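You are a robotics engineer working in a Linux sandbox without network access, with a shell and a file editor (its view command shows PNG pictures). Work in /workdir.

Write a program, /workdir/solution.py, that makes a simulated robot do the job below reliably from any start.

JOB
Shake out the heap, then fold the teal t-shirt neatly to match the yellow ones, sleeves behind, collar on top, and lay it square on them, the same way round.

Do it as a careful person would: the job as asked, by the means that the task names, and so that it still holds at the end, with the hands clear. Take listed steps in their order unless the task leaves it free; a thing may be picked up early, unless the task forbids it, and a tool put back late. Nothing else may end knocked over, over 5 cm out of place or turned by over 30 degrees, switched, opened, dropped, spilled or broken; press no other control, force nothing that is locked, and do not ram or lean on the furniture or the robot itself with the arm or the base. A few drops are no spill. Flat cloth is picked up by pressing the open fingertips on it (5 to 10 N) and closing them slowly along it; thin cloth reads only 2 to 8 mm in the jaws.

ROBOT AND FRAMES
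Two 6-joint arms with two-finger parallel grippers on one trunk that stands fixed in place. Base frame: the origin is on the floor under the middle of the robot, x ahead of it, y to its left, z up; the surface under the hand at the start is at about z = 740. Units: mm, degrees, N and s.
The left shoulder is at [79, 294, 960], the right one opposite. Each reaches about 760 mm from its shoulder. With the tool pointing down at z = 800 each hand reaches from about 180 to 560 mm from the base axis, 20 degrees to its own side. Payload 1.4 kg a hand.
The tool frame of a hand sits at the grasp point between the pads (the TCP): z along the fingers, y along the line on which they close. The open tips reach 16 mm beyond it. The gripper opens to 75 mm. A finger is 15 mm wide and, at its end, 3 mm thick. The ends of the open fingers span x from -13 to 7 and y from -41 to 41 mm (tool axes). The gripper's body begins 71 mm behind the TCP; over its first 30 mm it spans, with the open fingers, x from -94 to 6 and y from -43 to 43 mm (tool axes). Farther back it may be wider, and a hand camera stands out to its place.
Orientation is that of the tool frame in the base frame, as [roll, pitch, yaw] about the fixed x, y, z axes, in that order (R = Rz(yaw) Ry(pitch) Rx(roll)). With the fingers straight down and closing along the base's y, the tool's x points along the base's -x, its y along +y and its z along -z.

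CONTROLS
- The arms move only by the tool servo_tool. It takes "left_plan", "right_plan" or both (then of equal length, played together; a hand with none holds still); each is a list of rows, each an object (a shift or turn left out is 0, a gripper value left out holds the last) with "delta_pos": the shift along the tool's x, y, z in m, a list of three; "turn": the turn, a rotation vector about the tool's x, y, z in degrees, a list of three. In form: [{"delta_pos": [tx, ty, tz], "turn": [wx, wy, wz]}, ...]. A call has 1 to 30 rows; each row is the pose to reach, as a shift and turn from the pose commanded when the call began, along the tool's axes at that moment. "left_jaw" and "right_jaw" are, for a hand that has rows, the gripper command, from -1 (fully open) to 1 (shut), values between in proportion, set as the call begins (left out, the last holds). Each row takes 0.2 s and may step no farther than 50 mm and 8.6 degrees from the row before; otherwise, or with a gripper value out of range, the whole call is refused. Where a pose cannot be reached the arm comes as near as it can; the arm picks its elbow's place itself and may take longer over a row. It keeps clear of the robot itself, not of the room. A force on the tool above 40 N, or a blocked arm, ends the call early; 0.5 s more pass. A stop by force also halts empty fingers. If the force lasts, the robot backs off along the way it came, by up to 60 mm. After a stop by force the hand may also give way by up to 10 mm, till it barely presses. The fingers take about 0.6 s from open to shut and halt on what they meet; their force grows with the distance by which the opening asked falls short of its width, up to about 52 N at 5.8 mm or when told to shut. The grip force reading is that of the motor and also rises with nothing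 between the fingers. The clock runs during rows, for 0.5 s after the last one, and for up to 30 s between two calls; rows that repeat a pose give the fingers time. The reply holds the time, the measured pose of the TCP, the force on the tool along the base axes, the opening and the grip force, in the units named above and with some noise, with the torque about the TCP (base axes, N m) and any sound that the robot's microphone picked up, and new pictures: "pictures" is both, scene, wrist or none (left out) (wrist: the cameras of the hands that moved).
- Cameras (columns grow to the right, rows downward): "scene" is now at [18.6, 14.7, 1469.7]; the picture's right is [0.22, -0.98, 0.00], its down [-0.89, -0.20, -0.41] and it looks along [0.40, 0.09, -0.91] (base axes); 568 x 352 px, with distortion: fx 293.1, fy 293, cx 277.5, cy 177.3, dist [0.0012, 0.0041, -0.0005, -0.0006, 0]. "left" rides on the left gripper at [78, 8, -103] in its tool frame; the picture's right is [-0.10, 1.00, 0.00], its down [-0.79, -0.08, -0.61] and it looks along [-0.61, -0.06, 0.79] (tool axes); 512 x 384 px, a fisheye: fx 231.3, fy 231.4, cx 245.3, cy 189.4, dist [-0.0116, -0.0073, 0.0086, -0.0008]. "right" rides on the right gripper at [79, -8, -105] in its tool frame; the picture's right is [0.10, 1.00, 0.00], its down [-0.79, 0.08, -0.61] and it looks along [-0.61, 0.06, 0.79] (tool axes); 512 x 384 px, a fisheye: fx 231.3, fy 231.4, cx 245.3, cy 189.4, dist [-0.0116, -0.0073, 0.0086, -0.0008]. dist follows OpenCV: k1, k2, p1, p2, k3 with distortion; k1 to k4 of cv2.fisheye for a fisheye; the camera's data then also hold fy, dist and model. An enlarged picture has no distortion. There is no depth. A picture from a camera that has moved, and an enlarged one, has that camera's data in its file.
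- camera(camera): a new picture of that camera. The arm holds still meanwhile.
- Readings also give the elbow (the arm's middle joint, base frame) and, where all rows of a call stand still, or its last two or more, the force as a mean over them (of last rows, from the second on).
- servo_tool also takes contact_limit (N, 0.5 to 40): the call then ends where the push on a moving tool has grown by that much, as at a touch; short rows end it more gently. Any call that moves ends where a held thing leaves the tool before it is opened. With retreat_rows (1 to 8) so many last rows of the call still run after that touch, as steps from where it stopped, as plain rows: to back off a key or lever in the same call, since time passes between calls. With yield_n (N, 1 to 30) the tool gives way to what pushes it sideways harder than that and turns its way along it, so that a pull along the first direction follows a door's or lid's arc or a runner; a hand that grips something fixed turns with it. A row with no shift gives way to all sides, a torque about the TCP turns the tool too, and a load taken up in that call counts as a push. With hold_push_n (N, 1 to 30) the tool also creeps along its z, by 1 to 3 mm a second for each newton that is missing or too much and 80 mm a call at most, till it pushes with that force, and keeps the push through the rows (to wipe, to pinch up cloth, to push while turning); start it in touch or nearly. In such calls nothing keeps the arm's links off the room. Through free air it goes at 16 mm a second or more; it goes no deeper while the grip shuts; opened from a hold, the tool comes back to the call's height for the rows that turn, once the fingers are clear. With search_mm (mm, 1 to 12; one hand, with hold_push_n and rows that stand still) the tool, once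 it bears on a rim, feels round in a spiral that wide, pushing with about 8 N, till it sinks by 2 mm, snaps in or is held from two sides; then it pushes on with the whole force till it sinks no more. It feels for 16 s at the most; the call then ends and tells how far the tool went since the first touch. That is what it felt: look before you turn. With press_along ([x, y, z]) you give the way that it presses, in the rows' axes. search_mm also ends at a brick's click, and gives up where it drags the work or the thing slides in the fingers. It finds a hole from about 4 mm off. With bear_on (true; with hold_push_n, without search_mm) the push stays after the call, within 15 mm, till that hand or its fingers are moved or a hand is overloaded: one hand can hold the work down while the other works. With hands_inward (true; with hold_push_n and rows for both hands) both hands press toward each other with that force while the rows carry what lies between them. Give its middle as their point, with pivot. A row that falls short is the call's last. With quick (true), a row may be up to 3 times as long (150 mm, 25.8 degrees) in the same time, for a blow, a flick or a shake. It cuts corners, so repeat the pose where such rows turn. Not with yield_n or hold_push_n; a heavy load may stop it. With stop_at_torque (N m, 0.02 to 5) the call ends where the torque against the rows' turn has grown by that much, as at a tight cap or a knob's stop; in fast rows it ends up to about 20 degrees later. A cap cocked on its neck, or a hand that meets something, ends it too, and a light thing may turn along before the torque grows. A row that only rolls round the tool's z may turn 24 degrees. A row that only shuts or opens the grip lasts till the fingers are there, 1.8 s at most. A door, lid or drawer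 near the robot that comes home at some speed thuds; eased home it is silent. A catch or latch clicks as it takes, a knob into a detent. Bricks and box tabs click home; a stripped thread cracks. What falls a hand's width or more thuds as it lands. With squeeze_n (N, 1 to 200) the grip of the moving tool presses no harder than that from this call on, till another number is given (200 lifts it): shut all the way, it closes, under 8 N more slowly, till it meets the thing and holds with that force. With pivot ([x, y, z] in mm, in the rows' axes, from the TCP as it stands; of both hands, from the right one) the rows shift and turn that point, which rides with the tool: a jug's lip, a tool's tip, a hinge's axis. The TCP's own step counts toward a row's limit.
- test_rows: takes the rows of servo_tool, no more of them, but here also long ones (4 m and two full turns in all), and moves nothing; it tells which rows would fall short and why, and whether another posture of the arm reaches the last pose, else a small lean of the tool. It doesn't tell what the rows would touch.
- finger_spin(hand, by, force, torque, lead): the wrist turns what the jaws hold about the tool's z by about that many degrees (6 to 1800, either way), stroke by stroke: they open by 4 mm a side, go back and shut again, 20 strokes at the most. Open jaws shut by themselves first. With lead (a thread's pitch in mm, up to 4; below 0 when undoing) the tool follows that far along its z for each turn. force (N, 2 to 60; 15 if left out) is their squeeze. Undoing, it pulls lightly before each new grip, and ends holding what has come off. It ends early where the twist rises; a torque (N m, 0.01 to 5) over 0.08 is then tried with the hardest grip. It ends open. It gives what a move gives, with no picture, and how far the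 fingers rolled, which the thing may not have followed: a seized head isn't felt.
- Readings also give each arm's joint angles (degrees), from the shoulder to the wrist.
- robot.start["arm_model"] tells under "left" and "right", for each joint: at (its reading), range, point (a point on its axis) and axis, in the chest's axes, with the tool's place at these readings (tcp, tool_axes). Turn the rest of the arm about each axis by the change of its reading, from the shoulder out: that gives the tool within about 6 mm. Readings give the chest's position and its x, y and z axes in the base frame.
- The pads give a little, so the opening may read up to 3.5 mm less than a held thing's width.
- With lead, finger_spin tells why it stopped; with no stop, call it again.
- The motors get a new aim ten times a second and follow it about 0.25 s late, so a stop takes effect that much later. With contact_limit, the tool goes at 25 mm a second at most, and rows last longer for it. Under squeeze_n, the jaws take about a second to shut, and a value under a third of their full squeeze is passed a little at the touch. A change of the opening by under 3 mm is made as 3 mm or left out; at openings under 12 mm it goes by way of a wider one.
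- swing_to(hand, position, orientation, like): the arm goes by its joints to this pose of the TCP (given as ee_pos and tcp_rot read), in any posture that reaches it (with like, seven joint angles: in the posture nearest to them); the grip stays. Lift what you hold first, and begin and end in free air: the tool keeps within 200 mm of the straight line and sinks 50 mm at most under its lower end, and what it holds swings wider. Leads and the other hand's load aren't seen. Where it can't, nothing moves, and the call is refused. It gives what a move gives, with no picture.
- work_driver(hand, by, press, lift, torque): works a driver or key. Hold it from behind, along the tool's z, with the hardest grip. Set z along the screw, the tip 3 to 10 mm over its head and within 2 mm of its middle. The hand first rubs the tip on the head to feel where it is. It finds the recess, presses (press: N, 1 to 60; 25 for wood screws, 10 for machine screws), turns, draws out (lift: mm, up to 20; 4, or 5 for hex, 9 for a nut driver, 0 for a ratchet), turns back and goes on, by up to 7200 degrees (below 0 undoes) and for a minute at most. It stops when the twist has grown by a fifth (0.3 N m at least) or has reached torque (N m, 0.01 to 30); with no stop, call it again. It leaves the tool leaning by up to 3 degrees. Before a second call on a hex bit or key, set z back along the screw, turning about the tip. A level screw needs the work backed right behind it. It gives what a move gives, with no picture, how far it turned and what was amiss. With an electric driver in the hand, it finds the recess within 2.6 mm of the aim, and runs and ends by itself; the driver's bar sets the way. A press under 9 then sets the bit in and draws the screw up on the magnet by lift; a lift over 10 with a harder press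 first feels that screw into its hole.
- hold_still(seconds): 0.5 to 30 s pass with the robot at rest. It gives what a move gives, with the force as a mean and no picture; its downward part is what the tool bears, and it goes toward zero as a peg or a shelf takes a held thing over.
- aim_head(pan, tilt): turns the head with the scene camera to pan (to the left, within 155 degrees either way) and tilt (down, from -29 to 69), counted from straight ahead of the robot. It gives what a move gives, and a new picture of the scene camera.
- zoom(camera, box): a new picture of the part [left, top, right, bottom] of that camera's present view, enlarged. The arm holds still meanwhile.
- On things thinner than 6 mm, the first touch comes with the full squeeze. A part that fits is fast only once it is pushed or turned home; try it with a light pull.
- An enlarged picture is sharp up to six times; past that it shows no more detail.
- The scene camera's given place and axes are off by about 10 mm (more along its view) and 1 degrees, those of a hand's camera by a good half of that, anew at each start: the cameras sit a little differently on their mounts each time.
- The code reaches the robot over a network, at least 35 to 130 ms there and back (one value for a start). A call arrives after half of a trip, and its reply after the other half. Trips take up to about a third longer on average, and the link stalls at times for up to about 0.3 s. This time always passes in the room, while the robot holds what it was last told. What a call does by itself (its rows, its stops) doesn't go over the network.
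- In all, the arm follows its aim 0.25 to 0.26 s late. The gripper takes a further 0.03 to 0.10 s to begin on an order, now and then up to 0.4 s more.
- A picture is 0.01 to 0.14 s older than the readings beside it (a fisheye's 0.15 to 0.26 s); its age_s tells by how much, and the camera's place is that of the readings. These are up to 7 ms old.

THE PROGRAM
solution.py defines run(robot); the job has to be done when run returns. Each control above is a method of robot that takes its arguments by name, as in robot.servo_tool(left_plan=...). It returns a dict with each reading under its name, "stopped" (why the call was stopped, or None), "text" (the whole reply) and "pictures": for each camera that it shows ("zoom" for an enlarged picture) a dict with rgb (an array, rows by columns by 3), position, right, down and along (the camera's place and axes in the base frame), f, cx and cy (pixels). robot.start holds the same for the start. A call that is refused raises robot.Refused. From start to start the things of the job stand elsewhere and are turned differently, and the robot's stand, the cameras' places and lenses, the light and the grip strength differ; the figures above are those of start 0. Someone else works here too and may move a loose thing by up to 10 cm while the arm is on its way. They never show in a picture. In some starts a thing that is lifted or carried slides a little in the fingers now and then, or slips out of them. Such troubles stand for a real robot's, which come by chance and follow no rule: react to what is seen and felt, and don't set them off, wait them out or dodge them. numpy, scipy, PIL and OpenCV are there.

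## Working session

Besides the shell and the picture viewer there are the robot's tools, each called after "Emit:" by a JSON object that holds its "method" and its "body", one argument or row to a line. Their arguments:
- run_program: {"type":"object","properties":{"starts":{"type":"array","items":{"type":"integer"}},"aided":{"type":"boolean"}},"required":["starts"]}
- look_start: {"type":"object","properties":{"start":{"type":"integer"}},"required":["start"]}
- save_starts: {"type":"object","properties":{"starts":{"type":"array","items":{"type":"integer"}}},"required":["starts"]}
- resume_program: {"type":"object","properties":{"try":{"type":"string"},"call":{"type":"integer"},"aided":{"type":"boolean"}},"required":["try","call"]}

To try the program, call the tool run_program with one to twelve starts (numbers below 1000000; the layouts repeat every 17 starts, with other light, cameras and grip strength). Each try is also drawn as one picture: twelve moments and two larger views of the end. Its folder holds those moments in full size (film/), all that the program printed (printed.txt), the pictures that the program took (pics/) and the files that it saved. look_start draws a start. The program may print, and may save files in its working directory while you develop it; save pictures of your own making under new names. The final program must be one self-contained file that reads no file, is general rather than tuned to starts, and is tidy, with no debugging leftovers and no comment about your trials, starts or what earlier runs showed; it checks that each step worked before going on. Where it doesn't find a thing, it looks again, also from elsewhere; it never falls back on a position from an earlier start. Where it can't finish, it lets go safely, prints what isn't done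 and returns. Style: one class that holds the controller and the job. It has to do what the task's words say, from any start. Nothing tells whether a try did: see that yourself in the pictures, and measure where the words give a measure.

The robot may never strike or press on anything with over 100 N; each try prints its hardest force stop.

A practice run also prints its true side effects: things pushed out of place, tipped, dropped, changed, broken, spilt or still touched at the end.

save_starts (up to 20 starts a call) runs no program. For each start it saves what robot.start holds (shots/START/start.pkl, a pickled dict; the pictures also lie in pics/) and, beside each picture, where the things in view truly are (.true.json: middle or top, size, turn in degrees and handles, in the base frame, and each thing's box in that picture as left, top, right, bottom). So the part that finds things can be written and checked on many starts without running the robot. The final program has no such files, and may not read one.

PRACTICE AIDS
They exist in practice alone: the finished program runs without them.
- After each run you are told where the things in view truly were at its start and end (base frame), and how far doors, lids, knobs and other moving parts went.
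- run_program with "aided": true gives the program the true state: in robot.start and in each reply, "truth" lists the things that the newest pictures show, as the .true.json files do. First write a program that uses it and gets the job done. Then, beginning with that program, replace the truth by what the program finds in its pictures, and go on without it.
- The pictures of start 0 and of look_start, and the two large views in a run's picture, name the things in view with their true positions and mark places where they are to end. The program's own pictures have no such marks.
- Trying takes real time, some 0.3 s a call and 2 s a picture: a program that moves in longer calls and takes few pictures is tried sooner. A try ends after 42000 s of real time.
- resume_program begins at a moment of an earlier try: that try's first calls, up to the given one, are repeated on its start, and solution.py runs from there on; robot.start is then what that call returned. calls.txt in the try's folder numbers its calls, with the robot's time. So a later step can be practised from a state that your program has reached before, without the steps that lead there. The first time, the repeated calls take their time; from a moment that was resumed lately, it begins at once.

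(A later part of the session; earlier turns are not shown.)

View /workdir/m1.png

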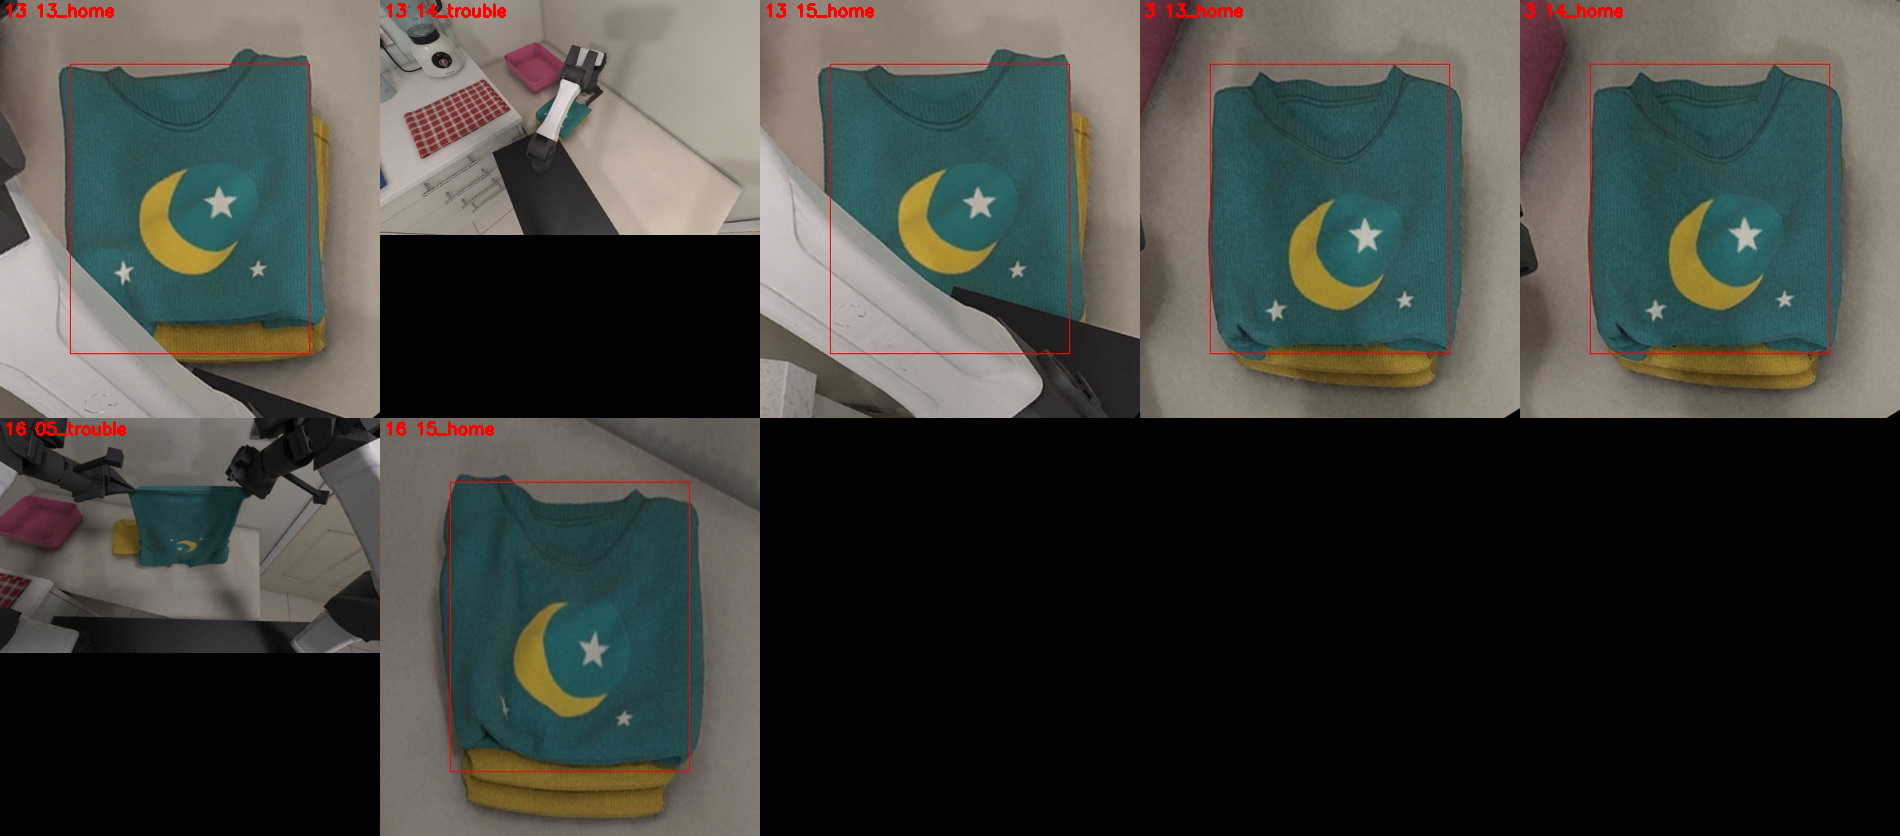

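```bash
cd /workdir/f; ls; wc -l a_base.py b_motion.py c_see.py d_cloth.py e_pile.py g_job.py tail.py x20.py; cat mk.sh; cat a_base.py b_motion.py
```

```text
a_base.py
b_motion.py
c_see.py
d_cloth.py
e_pile.py
ed.py
g_job.py
jo.py
mk.sh
none.py
o1.py
o2.py
o3.py
o4.py
o5.py
o6.py
off.py
tail.py
x19.py
x20.py
  240 a_base.py
  206 b_motion.py
  267 c_see.py
  266 d_cloth.py
  169 e_pile.py
  126 g_job.py
  174 tail.py
   77 x20.py
 1525 total
#!/bin/bash
# ./mk.sh            -> final program;   ./mk.sh exp.py -> with the development tail
cd /workdir/f
cat a_base.py b_motion.py c_see.py d_cloth.py e_pile.py g_job.py > ../solution.py
if [ -n "$1" ]; then cat tail.py ../dev/x_ids.py "$@" >> ../solution.py; fi
python3 -m py_compile ../solution.py; wc -l ../solution.py
"""Shake out the teal t-shirt, fold it like the yellow ones and lay it on them.

Every fold is made by pinching the cloth at the crease, letting it hang and laying it down again.
The shirt is first halved across the waist. The yellow pile is then slid to where both hands reach it,
the shirt is laid on it with both sides tucked under, and the pile is pushed back to its place.
Lengths are in mm and angles in degrees.
"""
import re

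import cv2
import numpy as np
from scipy import ndimage
from scipy.optimize import least_squares
from scipy.spatial.transform import Rotation

HANDS = ("left", "right")
SIDE = {"left": 1, "right": -1}
OTHER = {"left": "right", "right": "left"}
TABLE = 740.0
UP = np.array([0.0, 0.0, 1.0])
AHEAD = np.array([400.0, 80.0])

# The robot's own build: fingertip in the tool frame, base plate, arm links, balls that cover a hand.
TIP = np.array([-3.0, 0.0, 16.0])
SHOULDER = {hand: np.array([60.0, 300.0 * SIDE[hand], 960.0]) for hand in HANDS}
PLATE_BACK, PLATE_FRONT, PLATE_HALF, PLATE_TOP = -78.6, 163.6, 434.1, 856.5
UPPER_ARM, FOREARM, ELBOW_SET, WRIST_LINK = 264.0, 245.0, 60.0, 74.0
JOINT_GIVE = 1 / np.array([80e3, 80e3, 80e3, 40e3, 30e3, 30e3])  # radians per N mm
HAND_BALLS = np.array(
    [[-44, 0, -115, 32], [78, 0, -103, 22], [44, 0, -116, 12], [0, -22, 0, 6], [0, 22, 0, 6],
     [-28, -25, -40, 12], [-28, 25, -40, 12]]
    + [[x, y, -88, 18] for x in (-76, -44, -12) for y in (-28, 28)], float)
RADII = np.r_[[42] * 3, [33] * 7, [36] * 2, HAND_BALLS[:, 3]]
YAWS, TILTS, ROLLS = np.arange(-180, 180, 10.0), np.arange(-40, 66, 5.0), np.arange(-60, 61, 10.0)

# The t-shirt's pattern: u runs from the hem to the collar, v across it.
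HALF_PATTERN = np.array([[0, 166.5], [262.6, 166.6], [247.8, 203.9], [336.7, 259.9], [348.1, 250.5],
                         [400.2, 159.1], [437.5, 66.2], [449, 54.3], [437.9, 36.8], [432.6, 0]])
PATTERN = np.vstack([HALF_PATTERN, HALF_PATTERN[-2::-1] * [1, -1]])
PRINT = np.array([[279.6, 17.2], [300.7, -23.7], [245.0, 54.3], [243.0, -53.7]])  # the moon and the stars
MIDDLE, AREA = np.array([215.0, 0.0]), cv2.contourArea(PATTERN.astype(np.float32))
HEM_GRIP, WAIST_GRIP, SHOULDER_GRIP = np.array([[20.0, 147.0], [222.0, 150.0], [390.0, 135.0]])

# The outline of a folded t-shirt on the pile about its middle, half its length and width, and the pile's height.
HALF_PILE = np.array([[-114, 70], [-100, 83], [0, 89], [75, 91], [86, 80], [89, 62], [98, 50], [90, 25], [88, 0.0]])
PILE = np.vstack([HALF_PILE, HALF_PILE[-2::-1] * [1, -1]])
PILE_HALF, PILE_HEIGHT = np.array([114.5, 94.5]), 42.0

STACK_HEIGHT = 52.0

# The outline (across, down) of the shirt when it hangs from one point.
CONE = np.array([[0, 0], [60, 150], [90, 300], [100, 450], [0, 515], [-100, 450], [-90, 300], [-60, 150]], float)
# The way of the grips over the pile: to its left, over its top, and how much of the twist and the lead is left.
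TO_AND_FRO = [(110, 330, 1), (88, 280, 1), (-30, 221, 1), (-150, 180, 1), (-102, 158, 0.9), (-40, 126, 0.6),
              (12, 86, 0.3), (52, 40, 0.1), (74, 10, 0)]
TWIST, LAST_TWIST, LEAD, NEAR_EDGE, FAR_GRIP, SIDE_CREASE, STRETCH = 17, 3, -17, -103, 400, 100, 2.5
MOST_SLANT, MOST_LIFTS, MOST_GOES = 24, 24, 7

# The grid on which the table is seen from above.
CELL = 1.5
MAP = np.stack(np.meshgrid(np.arange(100, 820, CELL), np.arange(-480, 800, CELL), indexing="ij"), -1)


def unit(angle):
    return np.stack([np.cos(np.radians(angle)), np.sin(np.radians(angle))], -1)


def heading(vector):
    return np.degrees(np.arctan2(vector[..., 1], vector[..., 0]))


def length_of(vector):
    return np.linalg.norm(vector, axis=-1)


def wrap(angle, period=360.0):
    return (angle + period / 2) % period - period / 2


def axes_of(angle):
    return np.stack([unit(angle), unit(angle + 90)], 1)


def at(xy, height):
    """The points that lie so high over the table."""
    xy = np.asarray(xy, float)
    return np.concatenate([xy, np.full((*xy.shape[:-1], 1), TABLE + height)], -1)


def to_base(pose, points):
    """Pattern coordinates to the base frame. A pose is the middle's x and y, the heading and two stretches (%)."""
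    return (np.asarray(points, float) - MIDDLE) * (1 + pose[3:] / 100) @ axes_of(pose[2]).T + pose[:2]


def to_pattern(pose, points):
    return to_own(pose, points) / (1 + pose[3:] / 100) + MIDDLE


def to_own(pose, points):
    return (np.asarray(points, float) - pose[:2]) @ axes_of(pose[2])


def outside(polygon, points):
    """How far points lie outside a clockwise polygon; below zero inside."""
    edges = np.roll(polygon, -1, 0) - polygon
    offsets = points[:, None] - polygon
    share = np.clip((offsets * edges).sum(-1) / (edges * edges).sum(-1), 0, 1)
    distance = length_of(offsets - share[..., None] * edges).min(1)
    above = offsets[..., 1] > 0
    cross = edges[:, 0] * offsets[..., 1] - edges[:, 1] * offsets[..., 0]
    crossings = (above != np.roll(above, -1, 1)) & ((cross > 0) == above)
    return np.where(crossings.sum(1) % 2, -distance, distance)


def along_outline(polygon, spacing):
    ends = zip(polygon, np.roll(polygon, -1, 0))
    return np.vstack([np.linspace(a, b, max(round(length_of(b - a) / spacing), 1), endpoint=False) for a, b in ends])


def orient(yaw=0.0, tilt=0.0, roll=0.0):
    """Fingers down, their tips leaning by tilt toward yaw. Without roll they close level."""
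    angles = np.stack(np.broadcast_arrays(yaw, -np.asarray(tilt, float), roll), -1)
    return Rotation.from_euler("ZYX", angles, degrees=True).as_matrix() @ np.diag([-1.0, 1.0, -1.0])


def posture(hand, tip, rot):
    """For many hand orientations: the room left to the joints' ends, and balls that cover the arm."""
    tcp, x, z, base = tip - rot @ TIP, rot[..., 0], rot[..., 2], SHOULDER[hand]
    wrist = tcp - 44.0 * x - 166.3 * z
    out = (wrist - base) * [1, 1, 0] / length_of((wrist - base)[:, :2])[:, None]

    def link(angle):
        return out * np.sin(angle)[:, None] + UP * np.cos(angle)[:, None]

    pitch = np.arctan2((z * out).sum(1), z[:, 2]) % (2 * np.pi)
    fourth = wrist - WRIST_LINK * link(pitch)
    shoulder = base + 20.0 * out
    ahead, height = ((fourth - shoulder) * out).sum(1), fourth[:, 2] - base[2]
    span, fore = np.hypot(ahead, height), np.hypot(FOREARM, ELBOW_SET)
    bend = np.arccos(np.clip((span**2 - UPPER_ARM**2 - fore**2) / (2 * UPPER_ARM * fore), -1, 1))
    q2 = np.arctan2(ahead, height) - np.arctan2(fore * np.sin(bend), UPPER_ARM + fore * np.cos(bend))
    q3 = bend + np.arctan2(ELBOW_SET, FOREARM)
    q5 = np.arcsin(np.clip((z * np.cross(UP, out)).sum(1), -1, 1))
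    under = link(pitch + np.pi / 2)
    q6 = np.arctan2((np.cross(under, x) * z).sum(1), (under * x).sum(1))
    joints = np.degrees([q2, q3, pitch - q2 - q3, q5, q6])
    room = np.min([(UPPER_ARM + fore - 7 - span) / 2, 100 - np.abs(joints[0] - 15), 172 - joints[1],
                   87 - np.abs(joints[2]), 82 - np.abs(joints[3]), 110 - np.abs(joints[4])], axis=0)
    elbow = shoulder + UPPER_ARM * link(q2) + ELBOW_SET * link(q2 + q3 - np.pi / 2)
    balls = [shoulder + (elbow - shoulder) * s for s in (0.5, 0.75, 1.0)]
    balls += [elbow + (fourth - elbow) * s for s in np.linspace(0.15, 1, 7)]
    balls += [wrist, wrist - 60.0 * under]
    on_hand = tcp[:, None] + np.einsum("nij,kj->nki", rot, HAND_BALLS[:, :3])
    return room, np.concatenate([np.stack(balls, 1), on_hand], 1)


def way(tip, yaw, yaw_play=None, tilt=0.0, tilt_play=25.0, roll_play=25.0, period=180.0, roll=0.0):
    """A point of a fingertip's track, with the wished orientation and how far it may stray.

    yaw is the direction of the ridge of cloth between the fingers, either way round.
    """
    def wish(yaws, tilts, rolls):
        lean = roll * np.where(np.abs(yaws) < 90, 1, -1)
        cost = ((tilts - tilt) / tilt_play) ** 2 + ((rolls - lean) / roll_play) ** 2
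        return cost if yaw_play is None else cost + (wrap(yaws, period) / yaw_play) ** 2

    return np.asarray(tip, float), yaw, wish


def mounted(picture, mount):
    """The picture with its camera's true place and axes; mount is the camera's error on its mount."""
    axes = np.stack([picture["right"], picture["down"], picture["along"]], 1)
    return picture | {"eye": picture["position"] + axes @ mount[3:],
                      "axes": axes @ Rotation.from_rotvec(mount[:3], degrees=True).as_matrix()}


def project(view, points):
    x, y, z = np.moveaxis((np.asarray(points, float) - view["eye"]) @ view["axes"], -1, 0)
    k = view.get("dist")
    if view.get("model") == "fisheye":
        r = np.hypot(x, y) + 1e-9
        t = np.arctan2(r, z)
        gain = t * np.polyval([k[3], k[2], k[1], k[0], 1], t * t) / r
        x, y = x * gain, y * gain
    else:
        x, y = x / np.maximum(z, 1), y / np.maximum(z, 1)
        if k is not None:
            r = np.minimum(x * x + y * y, 4)
            gain = np.polyval([k[4], k[1], k[0], 1], r)
            x, y = (x * gain + 2 * k[2] * x * y + k[3] * (r + 2 * x * x),
                    y * gain + 2 * k[3] * x * y + k[2] * (r + 2 * y * y))
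    return np.stack([view["f"] * x + view["cx"], view.get("fy", view["f"]) * y + view["cy"]], -1)


def sample(view, points):
    """The colours seen at a grid of points; black outside the picture."""
    pixels = project(view, points).astype(np.float32)
    return cv2.remap(view["rgb"], pixels[..., 0], pixels[..., 1], cv2.INTER_LINEAR)


def fisheye_rays(view, pixels):
    """The directions in which a hand's camera sees these pixels."""
    angles = np.linspace(0, 1.5, 150)
    flat = (pixels - np.array([view["cx"], view["cy"]])) / [view["f"], view["fy"]]
    radius = length_of(flat) + 1e-9
    angle = np.interp(radius, angles * np.polyval([*view["dist"][::-1], 1], angles**2), angles)
    return np.c_[flat * (np.sin(angle) / radius)[:, None], np.cos(angle)] @ view["axes"].T


def teal(rgb):
    colour = cv2.GaussianBlur(rgb.astype(np.float32), (0, 0), 0.7) + 4
    return ((colour[..., 1] + colour[..., 2]) / 2 - colour[..., 0]) / colour.mean(-1) > 0.35


def yellow(rgb):
    red, green, blue = np.moveaxis(cv2.GaussianBlur(rgb.astype(np.float32), (0, 0), 0.7) + 4, -1, 0)
    return (green > 1.7 * blue) & (red > green) & (red < 1.7 * green) & (red > 40)


def largest(mask):
    count, labels, stats, _ = cv2.connectedComponentsWithStats(mask.astype(np.uint8))
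    return labels == 1 + stats[1:, cv2.CC_STAT_AREA].argmax() if count > 1 else np.zeros(mask.shape, bool)


def area_of(cells):
    return cells.sum() * CELL**2


def rim_of(cells, hidden):
    """The points of a patch's outline on the map, but for those where it runs out of sight."""
    contours = cv2.findContours(cells.astype(np.uint8), cv2.RETR_EXTERNAL, cv2.CHAIN_APPROX_NONE)[0]
    rim = max(contours, key=len)[::3, 0, ::-1]
    return MAP[tuple(rim[~ndimage.binary_dilation(hidden, iterations=4)[tuple(rim.T)]].T)]


def read_map(values, points):
    cells = np.moveaxis((np.asarray(points) - MAP[0, 0]) / CELL, -1, 0)
    return ndimage.map_coordinates(values, cells, order=1, mode="nearest")


class ShirtFolder:
    """The controller and the job. A step that goes wrong raises RuntimeError, and the job takes it up anew."""

    def __init__(self, robot):
        self.robot = robot
        self.reply = robot.start
        self.arm_model = robot.start["arm_model"]
        self.command = {hand: self.measured(hand) for hand in HANDS}
        self.adrift = set()  # hands whose last command was cut short
        self.holding = set()
        self.errors = {hand: np.zeros(3) for hand in HANDS}  # where the fingertips are against their reading
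        self.mounts = {camera: np.zeros(6) for camera in ("scene", *HANDS)}
        self.head = mounted(robot.start["pictures"]["scene"], self.mounts["scene"])
        self.table_axes, self.table_near, self.table_far, self.table_right = np.eye(2), 170.0, 620.0, -100.0
        self.rim_distance = None  # how far each cell of the map lay outside the cloth when it was last seen
        self.bare = self.hidden = None  # the cells that were then seen to be free of it, and those out of sight
        self.stack = None  # the outline of the t-shirt about the pile's middle, once it lies there
        self.pile = self.home = None  # the pile's x, y and heading, now and where it belongs
        self.let_go_at = None
        self.lifts = 0

    # ------------------------------------------------------------------ motion

    def measured(self, hand):
        rot = Rotation.from_euler("xyz", self.reply[hand + "_tcp_rot"], degrees=True).as_matrix()
        return np.array(self.reply[hand + "_ee_pos"], float) + rot @ TIP, rot

    def rows(self, hand, poses):
        tip, rot = self.command[hand]
        return [{"delta_pos": (rot.T @ (p - r @ TIP - tip + rot @ TIP) / 1000).tolist(),
                 "turn": Rotation.from_matrix(rot.T @ r).as_rotvec(degrees=True).tolist()} for p, r in poses]

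    def play(self, paths, opening=None, **options):
        """Send one pose a row; fails where an arm was stopped or fell well short."""
        done, count = 0, len(next(iter(paths.values())))
        while done < count:
            call, last = dict(options), min(done + 30, count)
            for hand, poses in paths.items():
                call[hand + "_plan"] = self.rows(hand, poses[done:last])
                if opening is not None:
                    call[hand + "_jaw"] = 1 - min(opening, 75) / 37.5
            self.reply = self.robot.servo_tool(**call)
            stopped, text = self.reply["stopped"], self.reply["text"]
            if stopped or "out of reach" in text:
                self.adrift.update(paths)
                short = re.findall(r"out of reach.*?row (\d+).*?short by ([\d.]+) mm and ([\d.]+) deg", text)
                if stopped or not short or max(float(value) for found in short for value in found[1:]) > 15:
                    self.command.update({hand: self.measured(hand) for hand in paths})
                    raise RuntimeError(stopped or "a hand could not reach its place")
                last = done + int(short[0][0])
            self.command.update({hand: poses[last - 1] for hand, poses in paths.items()})
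            done = last

    def move(self, routes, step=46.0, rest=0, **options):
        """Take the hands together through their poses, in rows of at most step mm."""
        paths, last = {hand: [] for hand in routes}, {hand: self.command[hand] for hand in routes}
        for goals in zip(*routes.values()):
            goals = dict(zip(routes, goals))
            turns = {hand: Rotation.from_matrix(goals[hand][1] @ last[hand][1].T).as_rotvec() for hand in routes}
            count = 1
            for hand in routes:
                angle = length_of(turns[hand])
                reach = length_of(goals[hand][0] - last[hand][0]) + 16.5 * angle
                count = max(count, int(np.ceil(max(reach / step, np.degrees(angle) / 8.2))))
            for hand in routes:
                tip, rot = last[hand]
                for share in np.arange(1, count + 1) / count:
                    turn = Rotation.from_rotvec(turns[hand] * share).as_matrix()
                    paths[hand].append((tip + (goals[hand][0] - tip) * share, turn @ rot))
            last = goals
        self.play({hand: paths[hand] + [last[hand]] * rest for hand in routes}, **options)

    def jaws(self, hands, opening, **options):
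        self.play({hand: [self.command[hand]] for hand in hands}, opening, **options)

    def holds(self, hand):
        return 1.4 < self.reply[hand + "_width"] < 28

    def shadows(self, hand, tip, rot, height):
        """The discs, at a height over the table, that an arm hides from the head: their middles and radii."""
        eye, balls = self.head["eye"], posture(hand, tip, rot[None])[1][0]
        scale = (eye[2] - TABLE - height) / np.maximum(eye[2] - balls[:, 2], 50)
        return eye[:2] + (balls[:, :2] - eye[:2]) * scale[:, None], RADII * scale

    def resting_place(self, hand, watched=None):
        """Where the hand waits: aside, or wherever its arm hides the least of a watched spot from the head."""
        places = [(310, 490 * SIDE[hand], 970)]
        if watched is None or hand == "right":
            return np.array(places[0], float)
        places += [(250, 570, 980), (350, 200, 990), (330, 80, 990), (280, -20, 960)]

        def hides(place):
            middles, radii = self.shadows(hand, place, orient(heading(place - SHOULDER[hand]), 15), PILE_HEIGHT)
            return np.maximum(170 - length_of(middles - watched) + radii, 0).sum()

        return min(np.array(places, float), key=hides)

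    def rest_track(self, hand, tip, yaw, watched=None):
        """From tip out to the hand's resting place."""
        place = self.resting_place(hand, watched)
        middle = np.r_[max((tip[0] + place[0]) / 2, 280), (tip[1] + place[1]) / 2, max(tip[2], 920)]
        return [way(middle, yaw, tilt=15), way(place, yaw, tilt=15)]

    def park(self, watched=None, hands=HANDS):
        """Lift the hands and take them aside, and take up exact commands again after a stop."""
        tracks = {}
        for hand in hands:
            tip = self.command[hand][0]
            if length_of(self.resting_place(hand, watched) - tip) > 25:
                lifted = np.r_[max(tip[0], 215), tip[1], max(tip[2], min(tip[2] + 100, 900))]
                tracks[hand] = [way(lifted, 0), *self.rest_track(hand, tip, 0, watched)]
        if tracks:
            self.move(self.plan(tracks)[0])
        for hand in sorted(self.adrift.intersection(hands)):
            tip, rot = self.command[hand]
            angles = Rotation.from_matrix(rot).as_euler("xyz", degrees=True).tolist()
            self.adrift.discard(hand)
            self.reply = self.robot.swing_to(hand=hand, position=(tip - rot @ TIP).tolist(), orientation=angles)

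    # ------------------------------------------------------------------ planning

    def clearance(self, balls):
        """How far each posture keeps from the table, the wall, the side counter and the robot's base."""
        (x, y, z), radii = np.moveaxis(balls[:, 10:], -1, 0), RADII[10:]
        plate = np.hypot(np.maximum(x - PLATE_FRONT, 0), np.maximum(z - PLATE_TOP, 0))
        column = np.hypot(np.hypot(x - 60, np.abs(y) - 300), np.maximum(z - 980, 0)) - 68
        depth = balls[..., :2] @ self.table_axes[:, 0]
        counter = np.max([depth[:, 10:] - self.table_near, 380 - y, z - 925], axis=0)
        floor = np.where(radii > 15, z - TABLE, np.inf)
        near = (np.min([plate, column, counter, floor], axis=0) - radii).min(1)
        return np.minimum(near, (self.table_far + 5 - depth - RADII).min(1))

    def plan(self, tracks):
        """Choose the hands' orientations along tracks of way() points; returns the poses and a cost.

        A dynamic programme over a grid of orientations keeps each hand near its wishes, within
        reach and clear of the room; the hands are planned in turn to keep clear of each other.
        """
        grid = np.stack(np.meshgrid(YAWS, TILTS, ROLLS, indexing="ij"), -1)
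        shape, grid = grid.shape[:3], grid.reshape(-1, 3)
        rots = orient(*grid.T)
        steps = [(wrap(angles[:, None] - angles) / 14) ** 2 for angles in (YAWS, TILTS, ROLLS)]
        layers = {hand: [] for hand in tracks}
        for hand, track in tracks.items():
            for tip, yaw, wish in track:
                keep = np.nonzero(wish(*grid.T) < 60)[0]
                rot = Rotation.from_euler("z", yaw, degrees=True).as_matrix() @ rots[keep]
                room, balls = posture(hand, tip, rot)
                cost = wish(*grid[keep].T) + 20 * np.maximum(2 - room, 0) + 0.3 * np.maximum(7 - room, 0)
                if not layers[hand]:
                    turn = np.arccos(np.clip(((rot * self.command[hand][1]).sum((1, 2)) - 1) / 2, -1, 1))
                    cost += (np.degrees(turn) / 20) ** 2
                good = cost < cost.min() + 120
                keep, rot, balls, cost = keep[good], rot[good], balls[good], cost[good]
                cost += 4 * np.maximum(10 - self.clearance(balls), 0)
                layers[hand].append((keep, rot, balls.astype(np.float32), cost))

        def solve(hand, others, weight):
            total, history = np.zeros(shape), []
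            for (keep, _, balls, cost), other in zip(layers[hand], others):
                for axis, step in enumerate(steps):
                    total = np.moveaxis((np.moveaxis(total, axis, -1)[..., None] + step).min(-2), -1, axis)
                here = total.ravel()[keep] + cost
                live = np.nonzero(here < here.min() + 150)[0]
                if other is not None:
                    flat = balls[live].reshape(-1, 3)
                    square = (flat**2).sum(1)[:, None] + (other**2).sum(1) - 2 * flat @ other.T
                    gap = (np.sqrt(np.maximum(square, 0)) - RADII).min(1).reshape(len(live), -1) - RADII
                    here[live] += weight * np.maximum(30 - gap.min(1), 0)
                total = np.full(shape, 1e9)
                total.ravel()[keep[live]] = here[live]
                history.append(total.ravel())
            picks = [history[-1].argmin()]
            for earlier in history[-2::-1]:
                i, j, k = np.unravel_index(picks[0], shape)
                change = steps[0][i][:, None, None] + steps[1][j][:, None] + steps[2][k]
                picks.insert(0, (earlier + change.ravel()).argmin())
            return [np.searchsorted(layer[0], pick) for layer, pick in zip(layers[hand], picks)], history[-1].min()

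        count = len(next(iter(tracks.values())))
        bodies = {hand: [None if hand in tracks else posture(hand, tip, rot[None])[1][0]] * count
                  for hand, (tip, rot) in self.command.items()}
        poses, costs = {}, {}
        for weight in (0.1, 0.6, 3.0) if len(tracks) > 1 else (3.0,):
            for hand in tracks:
                picks, costs[hand] = solve(hand, bodies[OTHER[hand]], weight)
                bodies[hand] = [layer[2][i] for layer, i in zip(layers[hand], picks)]
                poses[hand] = [(point[0], layer[1][i]) for point, layer, i in zip(tracks[hand], layers[hand], picks)]
        return poses, sum(costs.values())

    def approach(self, hand, track):
        """The track with three points before it that lead down to its first."""
        first, yaw, wish = track[0]
        over = np.r_[max(first[0], 215), first[1], first[2] + 100]
        middle = np.maximum((self.command[hand][0] + over) / 2, [260, -np.inf, 900])
        return [way(middle, yaw, tilt=10), way(over, yaw), (first + 40 * UP, yaw, wish), *track]

    def retreat(self, hand, track):
        """The track with three points after it that lead up and aside."""
        last, yaw, _ = track[-1]
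        clear = np.r_[max(last[0], 215), last[1], last[2] + 70]
        return [*track, way(clear, yaw), *self.rest_track(hand, clear, yaw)]

    def plan_visit(self, tracks):
        return self.plan({hand: self.retreat(hand, self.approach(hand, track)) for hand, track in tracks.items()})
```

```bash
cd /workdir/f; cat c_see.py
```

```text
    # ------------------------------------------------------------------ seeing

    def calibrate_head(self):
        """Find how the head camera sits on its mount from the edges of the robot's own base plate."""
        corners = np.array([[PLATE_FRONT, -PLATE_HALF, PLATE_TOP], [PLATE_FRONT, PLATE_HALF, PLATE_TOP],
                            [PLATE_BACK, PLATE_HALF, PLATE_TOP], [PLATE_BACK, -PLATE_HALF, PLATE_TOP]])
        sides = [(corners[i], corners[(i + 1) % 4], n) for i, n in enumerate((90, 40, 90, 40))]
        rim = np.vstack([np.linspace(a, b, n + 2)[1:-1] for a, b, n in sides])
        forward = np.vstack([np.tile((b - a) / length_of(b - a), (n, 1)) for a, b, n in sides])

        def edge_points(view, reach):
            pixels = project(view, rim)
            along = project(view, rim + forward) - pixels
            normal = along[:, ::-1] * [-1, 1] / length_of(along)[:, None]
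            offsets = np.arange(-reach - 3, reach + 3.1, 0.25)
            probe = (pixels[:, None] + normal[:, None] * offsets[:, None]).astype(np.float32)
            green = cv2.GaussianBlur(view["rgb"][..., 1].astype(np.float32), (0, 0), 0.7)
            line = cv2.remap(green, probe[..., 0], probe[..., 1], cv2.INTER_CUBIC, borderMode=cv2.BORDER_REPLICATE)
            rise = (line[:, 16:-8] - line[:, 8:-16]) * (line[:, 24:] > 1.5 * line[:, :-24] + 10)
            best = rise.argmax(1)
            found = pixels + normal * offsets[12 + best][:, None]
            good = (rise.max(1) > 12) & (best > 0) & (best < rise.shape[1] - 1)
            good &= ((found > 5) & (found < np.array(green.shape[::-1]) - 6)).all(1)
            return view, rim[good], found[good], normal[good]

        def misfit(mount, seen):
            gaps = [((project(mounted(view, mount), points) - found) * normal).sum(1)
                    for view, points, found, normal in seen]
            return np.concatenate(gaps + [0.3 * mount / [1, 1, 1, 10, 10, 15]])

        pictures = []
        for glances in (((-35, 64), (45, 64), (8, 69)), ((-60, 69), (70, 69), (0, 69))):
            for pan, tilt in glances:
                self.reply = self.robot.aim_head(pan=pan, tilt=tilt)
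                pictures.append(self.reply["pictures"]["scene"])
            mount = np.zeros(6)
            for reach in (26, 12, 5, 2):
                seen = [edge_points(mounted(picture, mount), reach) for picture in pictures]
                fit = least_squares(misfit, mount, args=(seen,), loss="cauchy", f_scale=reach / 6,
                                    x_scale=[1, 1, 1, 10, 10, 10])
                mount = fit.x
            if (np.abs(fit.fun) < 0.7).sum() >= 120:
                self.mounts["scene"], self.head = mount, mounted(pictures[-1], mount)
                return
        raise RuntimeError("the base plate was not seen well enough to calibrate the head camera")

    def calibrate_hand(self, hand):
        """Find how a hand's camera sits on its mount from where it sees the open fingertips."""
        picture, (tip, rot) = self.robot.camera(camera=hand)["pictures"][hand], self.measured(hand)
        half = self.reply[hand + "_width"] / 2 + 1.5
        corners = np.array([tip + rot @ [10.0, side * half, -1.0] for side in (-1, 1)])
        shade = np.log(picture["rgb"].max(-1).astype(np.float32) + 10)
        found = []
        for side, (u, v) in zip((-1, 1), project(mounted(picture, np.zeros(6)), corners).astype(int)):
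            wedge = np.array([[-2, 0], [2, 0], [15, 18], [-4.5, 18]]) * [side, 1] + [16, 8]
            pattern = cv2.fillPoly(np.ones((25 * 4, 33 * 4), np.float32), [np.int32(wedge * 4 + 2)], 0)
            pattern = cv2.GaussianBlur(cv2.resize(pattern, (33, 25), interpolation=cv2.INTER_AREA), (0, 0), 0.7)
            score = cv2.matchTemplate(shade[v - 45:v + 55, u - 50:u + 50], pattern, cv2.TM_CCOEFF_NORMED)
            if score.max() < 0.7:
                return
            peak = np.maximum(score - score.max() + 0.02, 0)
            found.append(np.array(ndimage.center_of_mass(peak))[::-1] + [u - 50 + 16, v - 45 + 8])

        def misfit(mount):
            gaps = project(mounted(picture, mount), corners) - found
            return np.r_[gaps.ravel(), 0.5 * mount / [0.6, 0.6, 0.6, 6, 6, 6]]

        fit = least_squares(misfit, np.zeros(6))
        if fit.cost < 4:
            self.mounts[hand] = fit.x

    def find_table(self):
        """The table's far, right and near edges, as offsets along its own axes."""
        depths, sides = np.arange(60.0, 860, 2), np.arange(-520.0, 560, 2)

        def slopes(angle):
            flat = np.stack(np.meshgrid(depths, sides, indexing="ij"), -1) @ axes_of(angle).T
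            colour = sample(self.head, at(flat, 0)).astype(np.float32) + 1
            bare = (colour.min(-1) > 0.62 * colour.max(-1)) & (colour.max(-1) > 40) & (flat[..., 0] > 195)
            bare = cv2.erode(bare.astype(np.uint8), np.ones((9, 9), np.uint8))
            gray = cv2.GaussianBlur(np.log(colour[..., 0]), (0, 0), 1.0)
            return bare, [np.clip(slope, -0.015, 0.015) * bare for slope in np.gradient(gray)]

        def far_edge(angle):
            darker = -slopes(angle)[1][0][:, sides > -200].mean(1) * (depths > 520)
            return darker.max(), angle, depths[darker.argmax()]

        angle = max(far_edge(a) for a in np.arange(-30, 31, 2.0))[1]
        _, angle, self.table_far = max(far_edge(a) for a in angle + np.arange(-1.5, 1.6, 0.5))
        self.table_axes, (bare, (deeper, leftward)) = axes_of(angle), slopes(angle)
        top = (depths > self.table_far - 380) & (depths < self.table_far - 10)
        self.table_right = sides[(leftward[top].mean(0) * (sides < 50)).argmax()]
        within = sides > self.table_right
        front = np.abs(deeper[:, within]).sum(1) / (bare[:, within].sum(1) + 60)
        front *= (depths < self.table_far - 480) & (depths > self.table_far - 540)
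        self.table_near = depths[front.argmax()] if front.max() > 0.004 else self.table_far - 520

    def on_table(self):
        depth, side = np.moveaxis(MAP @ self.table_axes, -1, 0)
        return (depth > self.table_near - 30) & (depth < self.table_far + 5) & (side > self.table_right - 60)

    def face(self, spot):
        """Turn the head to a spot on the table."""
        tilt = np.degrees(np.arctan2(self.head["eye"][2] - TABLE, length_of(spot)))
        self.reply = self.robot.aim_head(pan=round(heading(spot)), tilt=round(min(tilt + 4, 69)))
        self.head = mounted(self.reply["pictures"]["scene"], self.mounts["scene"])

    def cloth_cells(self, rgb):
        return ndimage.binary_fill_holes(largest(teal(rgb) & self.on_table()))

    def pile_cells(self, rgb):
        return ndimage.binary_fill_holes(largest(yellow(rgb) & self.on_table() & ~self.cloth_cells(rgb)))

    def search(self, name, cells_of, height, spot):
        """The cells of the map that show a thing; the head looks at the spot first, then all over the table."""
        for index, place in enumerate((spot, np.array([330.0, 520.0]), np.array([400.0, -200.0]))):
            if index:
                self.park(place)
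            self.face(place)
            cells = cells_of(sample(self.head, at(MAP, height)))
            if area_of(cells) > 5000:
                return cells
        raise RuntimeError(f"the {name} is not in view")

    def enlarge(self, points):
        """An enlarged picture from the head camera that shows these points."""
        pixels, size = project(self.head, points), np.array(self.head["rgb"].shape[1::-1])
        low, high = np.clip(pixels.min(0), 0, size - 20), np.clip(pixels.max(0), 20, size)
        reply = self.robot.zoom(camera="scene", box=[int(edge) for edge in (*low, *high)])
        return mounted(reply["pictures"]["zoom"], self.mounts["scene"])

    def hidden_cells(self, height):
        """The cells of the map that the base plate and the left arm hide from the head."""
        eye = self.head["eye"]
        over = MAP + (eye[:2] - MAP) * (PLATE_TOP - TABLE - height) / (eye[2] - TABLE - height)
        hidden = (over[..., 0] < PLATE_FRONT + 3) & (np.abs(over[..., 1]) < PLATE_HALF + 3)
        for middle, radius in zip(*self.shadows("left", *self.command["left"], height)):
            hidden |= length_of(MAP - middle) < radius
        return hidden

    def top_view(self, low, high, height):
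        """The table between two corners as seen from above, on the map's grid, and which cells are hidden."""
        view = self.enlarge(at([(x, y) for x in (low[0], high[0]) for y in (low[1], high[1])], height))
        rgb = sample(view, at(MAP, height))
        return rgb, self.hidden_cells(height) | (rgb.max(-1) == 0)

    def see_cloth(self, height=2.0, spot=AHEAD):
        """The teal cloth from above: its colours, its cells and the points of its visible outline."""
        rough = MAP[self.search("teal t-shirt", self.cloth_cells, height, spot)]
        if rough[:, 1].max() > 430:
            self.park(rough.mean(0))
            rough = MAP[self.search("teal t-shirt", self.cloth_cells, height, rough.mean(0))]
        rgb, hidden = self.top_view(rough.min(0) - 25, rough.max(0) + 25, height)
        cells = ndimage.binary_dilation(self.cloth_cells(rgb), np.ones((3, 3)))
        if area_of(cells & ~hidden) < 3000:
            raise RuntimeError("the teal t-shirt is hidden")
        self.rim_distance = CELL * (ndimage.distance_transform_edt(~cells) - ndimage.distance_transform_edt(cells))
        self.hidden = ndimage.binary_dilation(self.hidden_cells(height), iterations=4)
        self.bare = (self.rim_distance > 12) & self.on_table() & ~self.hidden
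        return rgb, cells, rim_of(cells, hidden)

    @staticmethod
    def find_print(rgb, cells):
        """The pose of the shirt's chest by its print, and the marks that were seen (pattern, base); or None."""
        inner = ndimage.binary_erosion(cells, iterations=3)
        moon = largest(yellow(rgb) & inner)
        if area_of(moon) < 1100:
            return None
        red = rgb[..., 0].astype(float)
        white = (red > 2.2 * np.median(red[inner]) + 15) & inner & ~ndimage.binary_dilation(moon, iterations=2)
        labels, count = ndimage.label(white)
        stars = np.array([MAP[labels == i].mean(0) for i in range(1, count + 1) if 45 < area_of(labels == i) < 450])
        centre, marks = MAP[moon].mean(0), None
        for star in stars:
            angle = heading(star - centre) - heading(PRINT[1] - PRINT[0])
            gaps = length_of((centre + (PRINT[1:] - PRINT[0]) @ axes_of(angle).T)[:, None] - stars)
            seen = gaps.min(1) < 14
            if seen[0] and seen.sum() > (1 if marks is None else len(marks[0]) - 1):
                marks = PRINT[np.r_[True, seen]], np.vstack([centre, stars[gaps.argmin(1)[seen]]])
        if marks is None:
            return None
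        own, found = ((points - points.mean(0)) @ [1, 1j] for points in marks)
        angle = np.angle(np.vdot(own, found), deg=True)
        return np.r_[marks[1].mean(0) + axes_of(angle) @ (MIDDLE - marks[0].mean(0)), angle, 0, 0], marks

    def match_outline(self):
        """The pose in which the most of the pattern's outline runs along the cloth's."""
        def features(distance):
            near = np.exp(-((distance / 12) ** 2)) / (4 * CELL)
            return np.dstack([*(near * slope for slope in np.gradient(distance)), 0.35 * (distance < 0)])

        cloth = np.pad(features(self.rim_distance[::4, ::4]), ((52, 52), (52, 52), (0, 0))).astype(np.float32)
        grid = np.stack(np.meshgrid(*[np.arange(-52, 53) * 4 * CELL] * 2, indexing="ij"), -1)
        matches = []
        for angle in range(-180, 180, 5):
            distance = outside(PATTERN, grid.reshape(-1, 2) @ axes_of(angle) + MIDDLE).reshape(grid.shape[:2])
            score = cv2.matchTemplate(cloth, features(distance).astype(np.float32), cv2.TM_CCORR)
            matches.append((score.max(), *MAP[::4, ::4].reshape(-1, 2)[score.argmax()], angle, 0, 0))
        return np.array(max(matches)[1:])

    @staticmethod
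    def fit_shirt(rim, pose, marks=None, halved=False):
        """Fit the pattern to the outline and to the marks of the print.

        Returns the pose, how far each point of the outline lies outside the pattern and, for a
        halved shirt, the crease's u at the right and the left edge of the chest.
        """
        own, found = np.zeros((2, 0, 2)) if marks is None else marks
        start = np.r_[pose, [np.percentile(to_pattern(pose, rim)[:, 0], 10)] * (2 if halved else 0)]

        def gaps(values):
            points = to_pattern(values[:5], rim)
            beyond = outside(PATTERN, points)
            if halved:
                crease = values[5] + (values[6] - values[5]) * (points[:, 1] / PILE_HALF[1] + 1) / 2
                beyond = np.maximum(beyond, crease - points[:, 0])
            return beyond

        def misfit(values, scale):
            return np.r_[np.arctan(gaps(values) / scale) * (40 / len(rim)) ** 0.5, values[3:5] / 2.5,
                         (to_base(values[:5], own) - found).ravel() / 4, (values[5:] - start[5:]) / 100]

        values = start
        for scale in (12.0, 4.0):
            values = least_squares(misfit, values, args=(scale,)).x
        return values[:5], gaps(values), values[5:]

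    def locate(self, hand, height):
        """How the fingertips truly lie against their reading: a shift and a turn, or None if it can't be told.

        The cloth's outline in the hand's picture is matched to the head camera's last map of it.
        """
        view, tip = mounted(self.reply["pictures"][hand], self.mounts[hand]), self.measured(hand)[0]
        cloth = ndimage.binary_fill_holes(ndimage.binary_opening(teal(view["rgb"]), np.ones((5, 5))))
        red = cv2.GaussianBlur(view["rgb"][..., 0].astype(np.float32), (0, 0), 0.8)
        rows, columns = (index[::3] for index in np.nonzero(cloth & ~ndimage.binary_erosion(cloth)))
        if len(rows) < 40:
            return None
        slopes = np.gradient(cv2.GaussianBlur(cloth.astype(np.float32), (0, 0), 2))
        inward = np.stack([slope[rows, columns] for slope in slopes[::-1]], 1)
        inward /= length_of(inward)[:, None] + 1e-6
        pixels, offsets = np.c_[columns, rows], np.arange(-3, 6.1, 0.5)
        probe = (pixels[:, None] - inward[:, None] * offsets[:, None]).astype(np.float32)
        line = cv2.remap(red, probe[..., 0], probe[..., 1], cv2.INTER_LINEAR)
        rise = np.maximum(np.gradient(line, axis=1), 0) ** 2 + 1e-6
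        pixels = pixels - inward * ((rise * offsets).sum(1) / rise.sum(1))[:, None]
        rays = fisheye_rays(view, pixels[line[:, -1] > 1.5 * line[:, 0] + 25])
        rays = rays[rays[:, 2] < -0.25]
        if len(rays) < 40:
            return None

        def gaps(error):
            turn = Rotation.from_rotvec(error[3:], degrees=True)
            eye, seen = tip + error[:3] + turn.apply(view["eye"] - tip), turn.apply(rays)
            reach = (TABLE + height - eye[2]) / np.minimum(seen[:, 2], -0.05)
            return read_map(self.rim_distance, eye[:2] + seen[:, :2] * reach[:, None]) / (1 + (reach / 300) ** 2)

        def misfit(error, scale):
            return np.r_[np.arctan(gaps(error) / scale) * (30 / len(rays)) ** 0.5, error / [7, 7, 4, 2.5, 2.5, 3]]

        error = np.zeros(6)
        for scale in (8.0, 3.0, 1.5):
            error = least_squares(misfit, error, args=(scale,), x_scale=[3, 3, 3, 1, 1, 1]).x
        if (np.abs(gaps(error)) < 2.5).mean() < 0.4 or length_of(error[:3]) > 30:
            return None
        return error[:3], Rotation.from_rotvec(error[3:], degrees=True).as_matrix()
```

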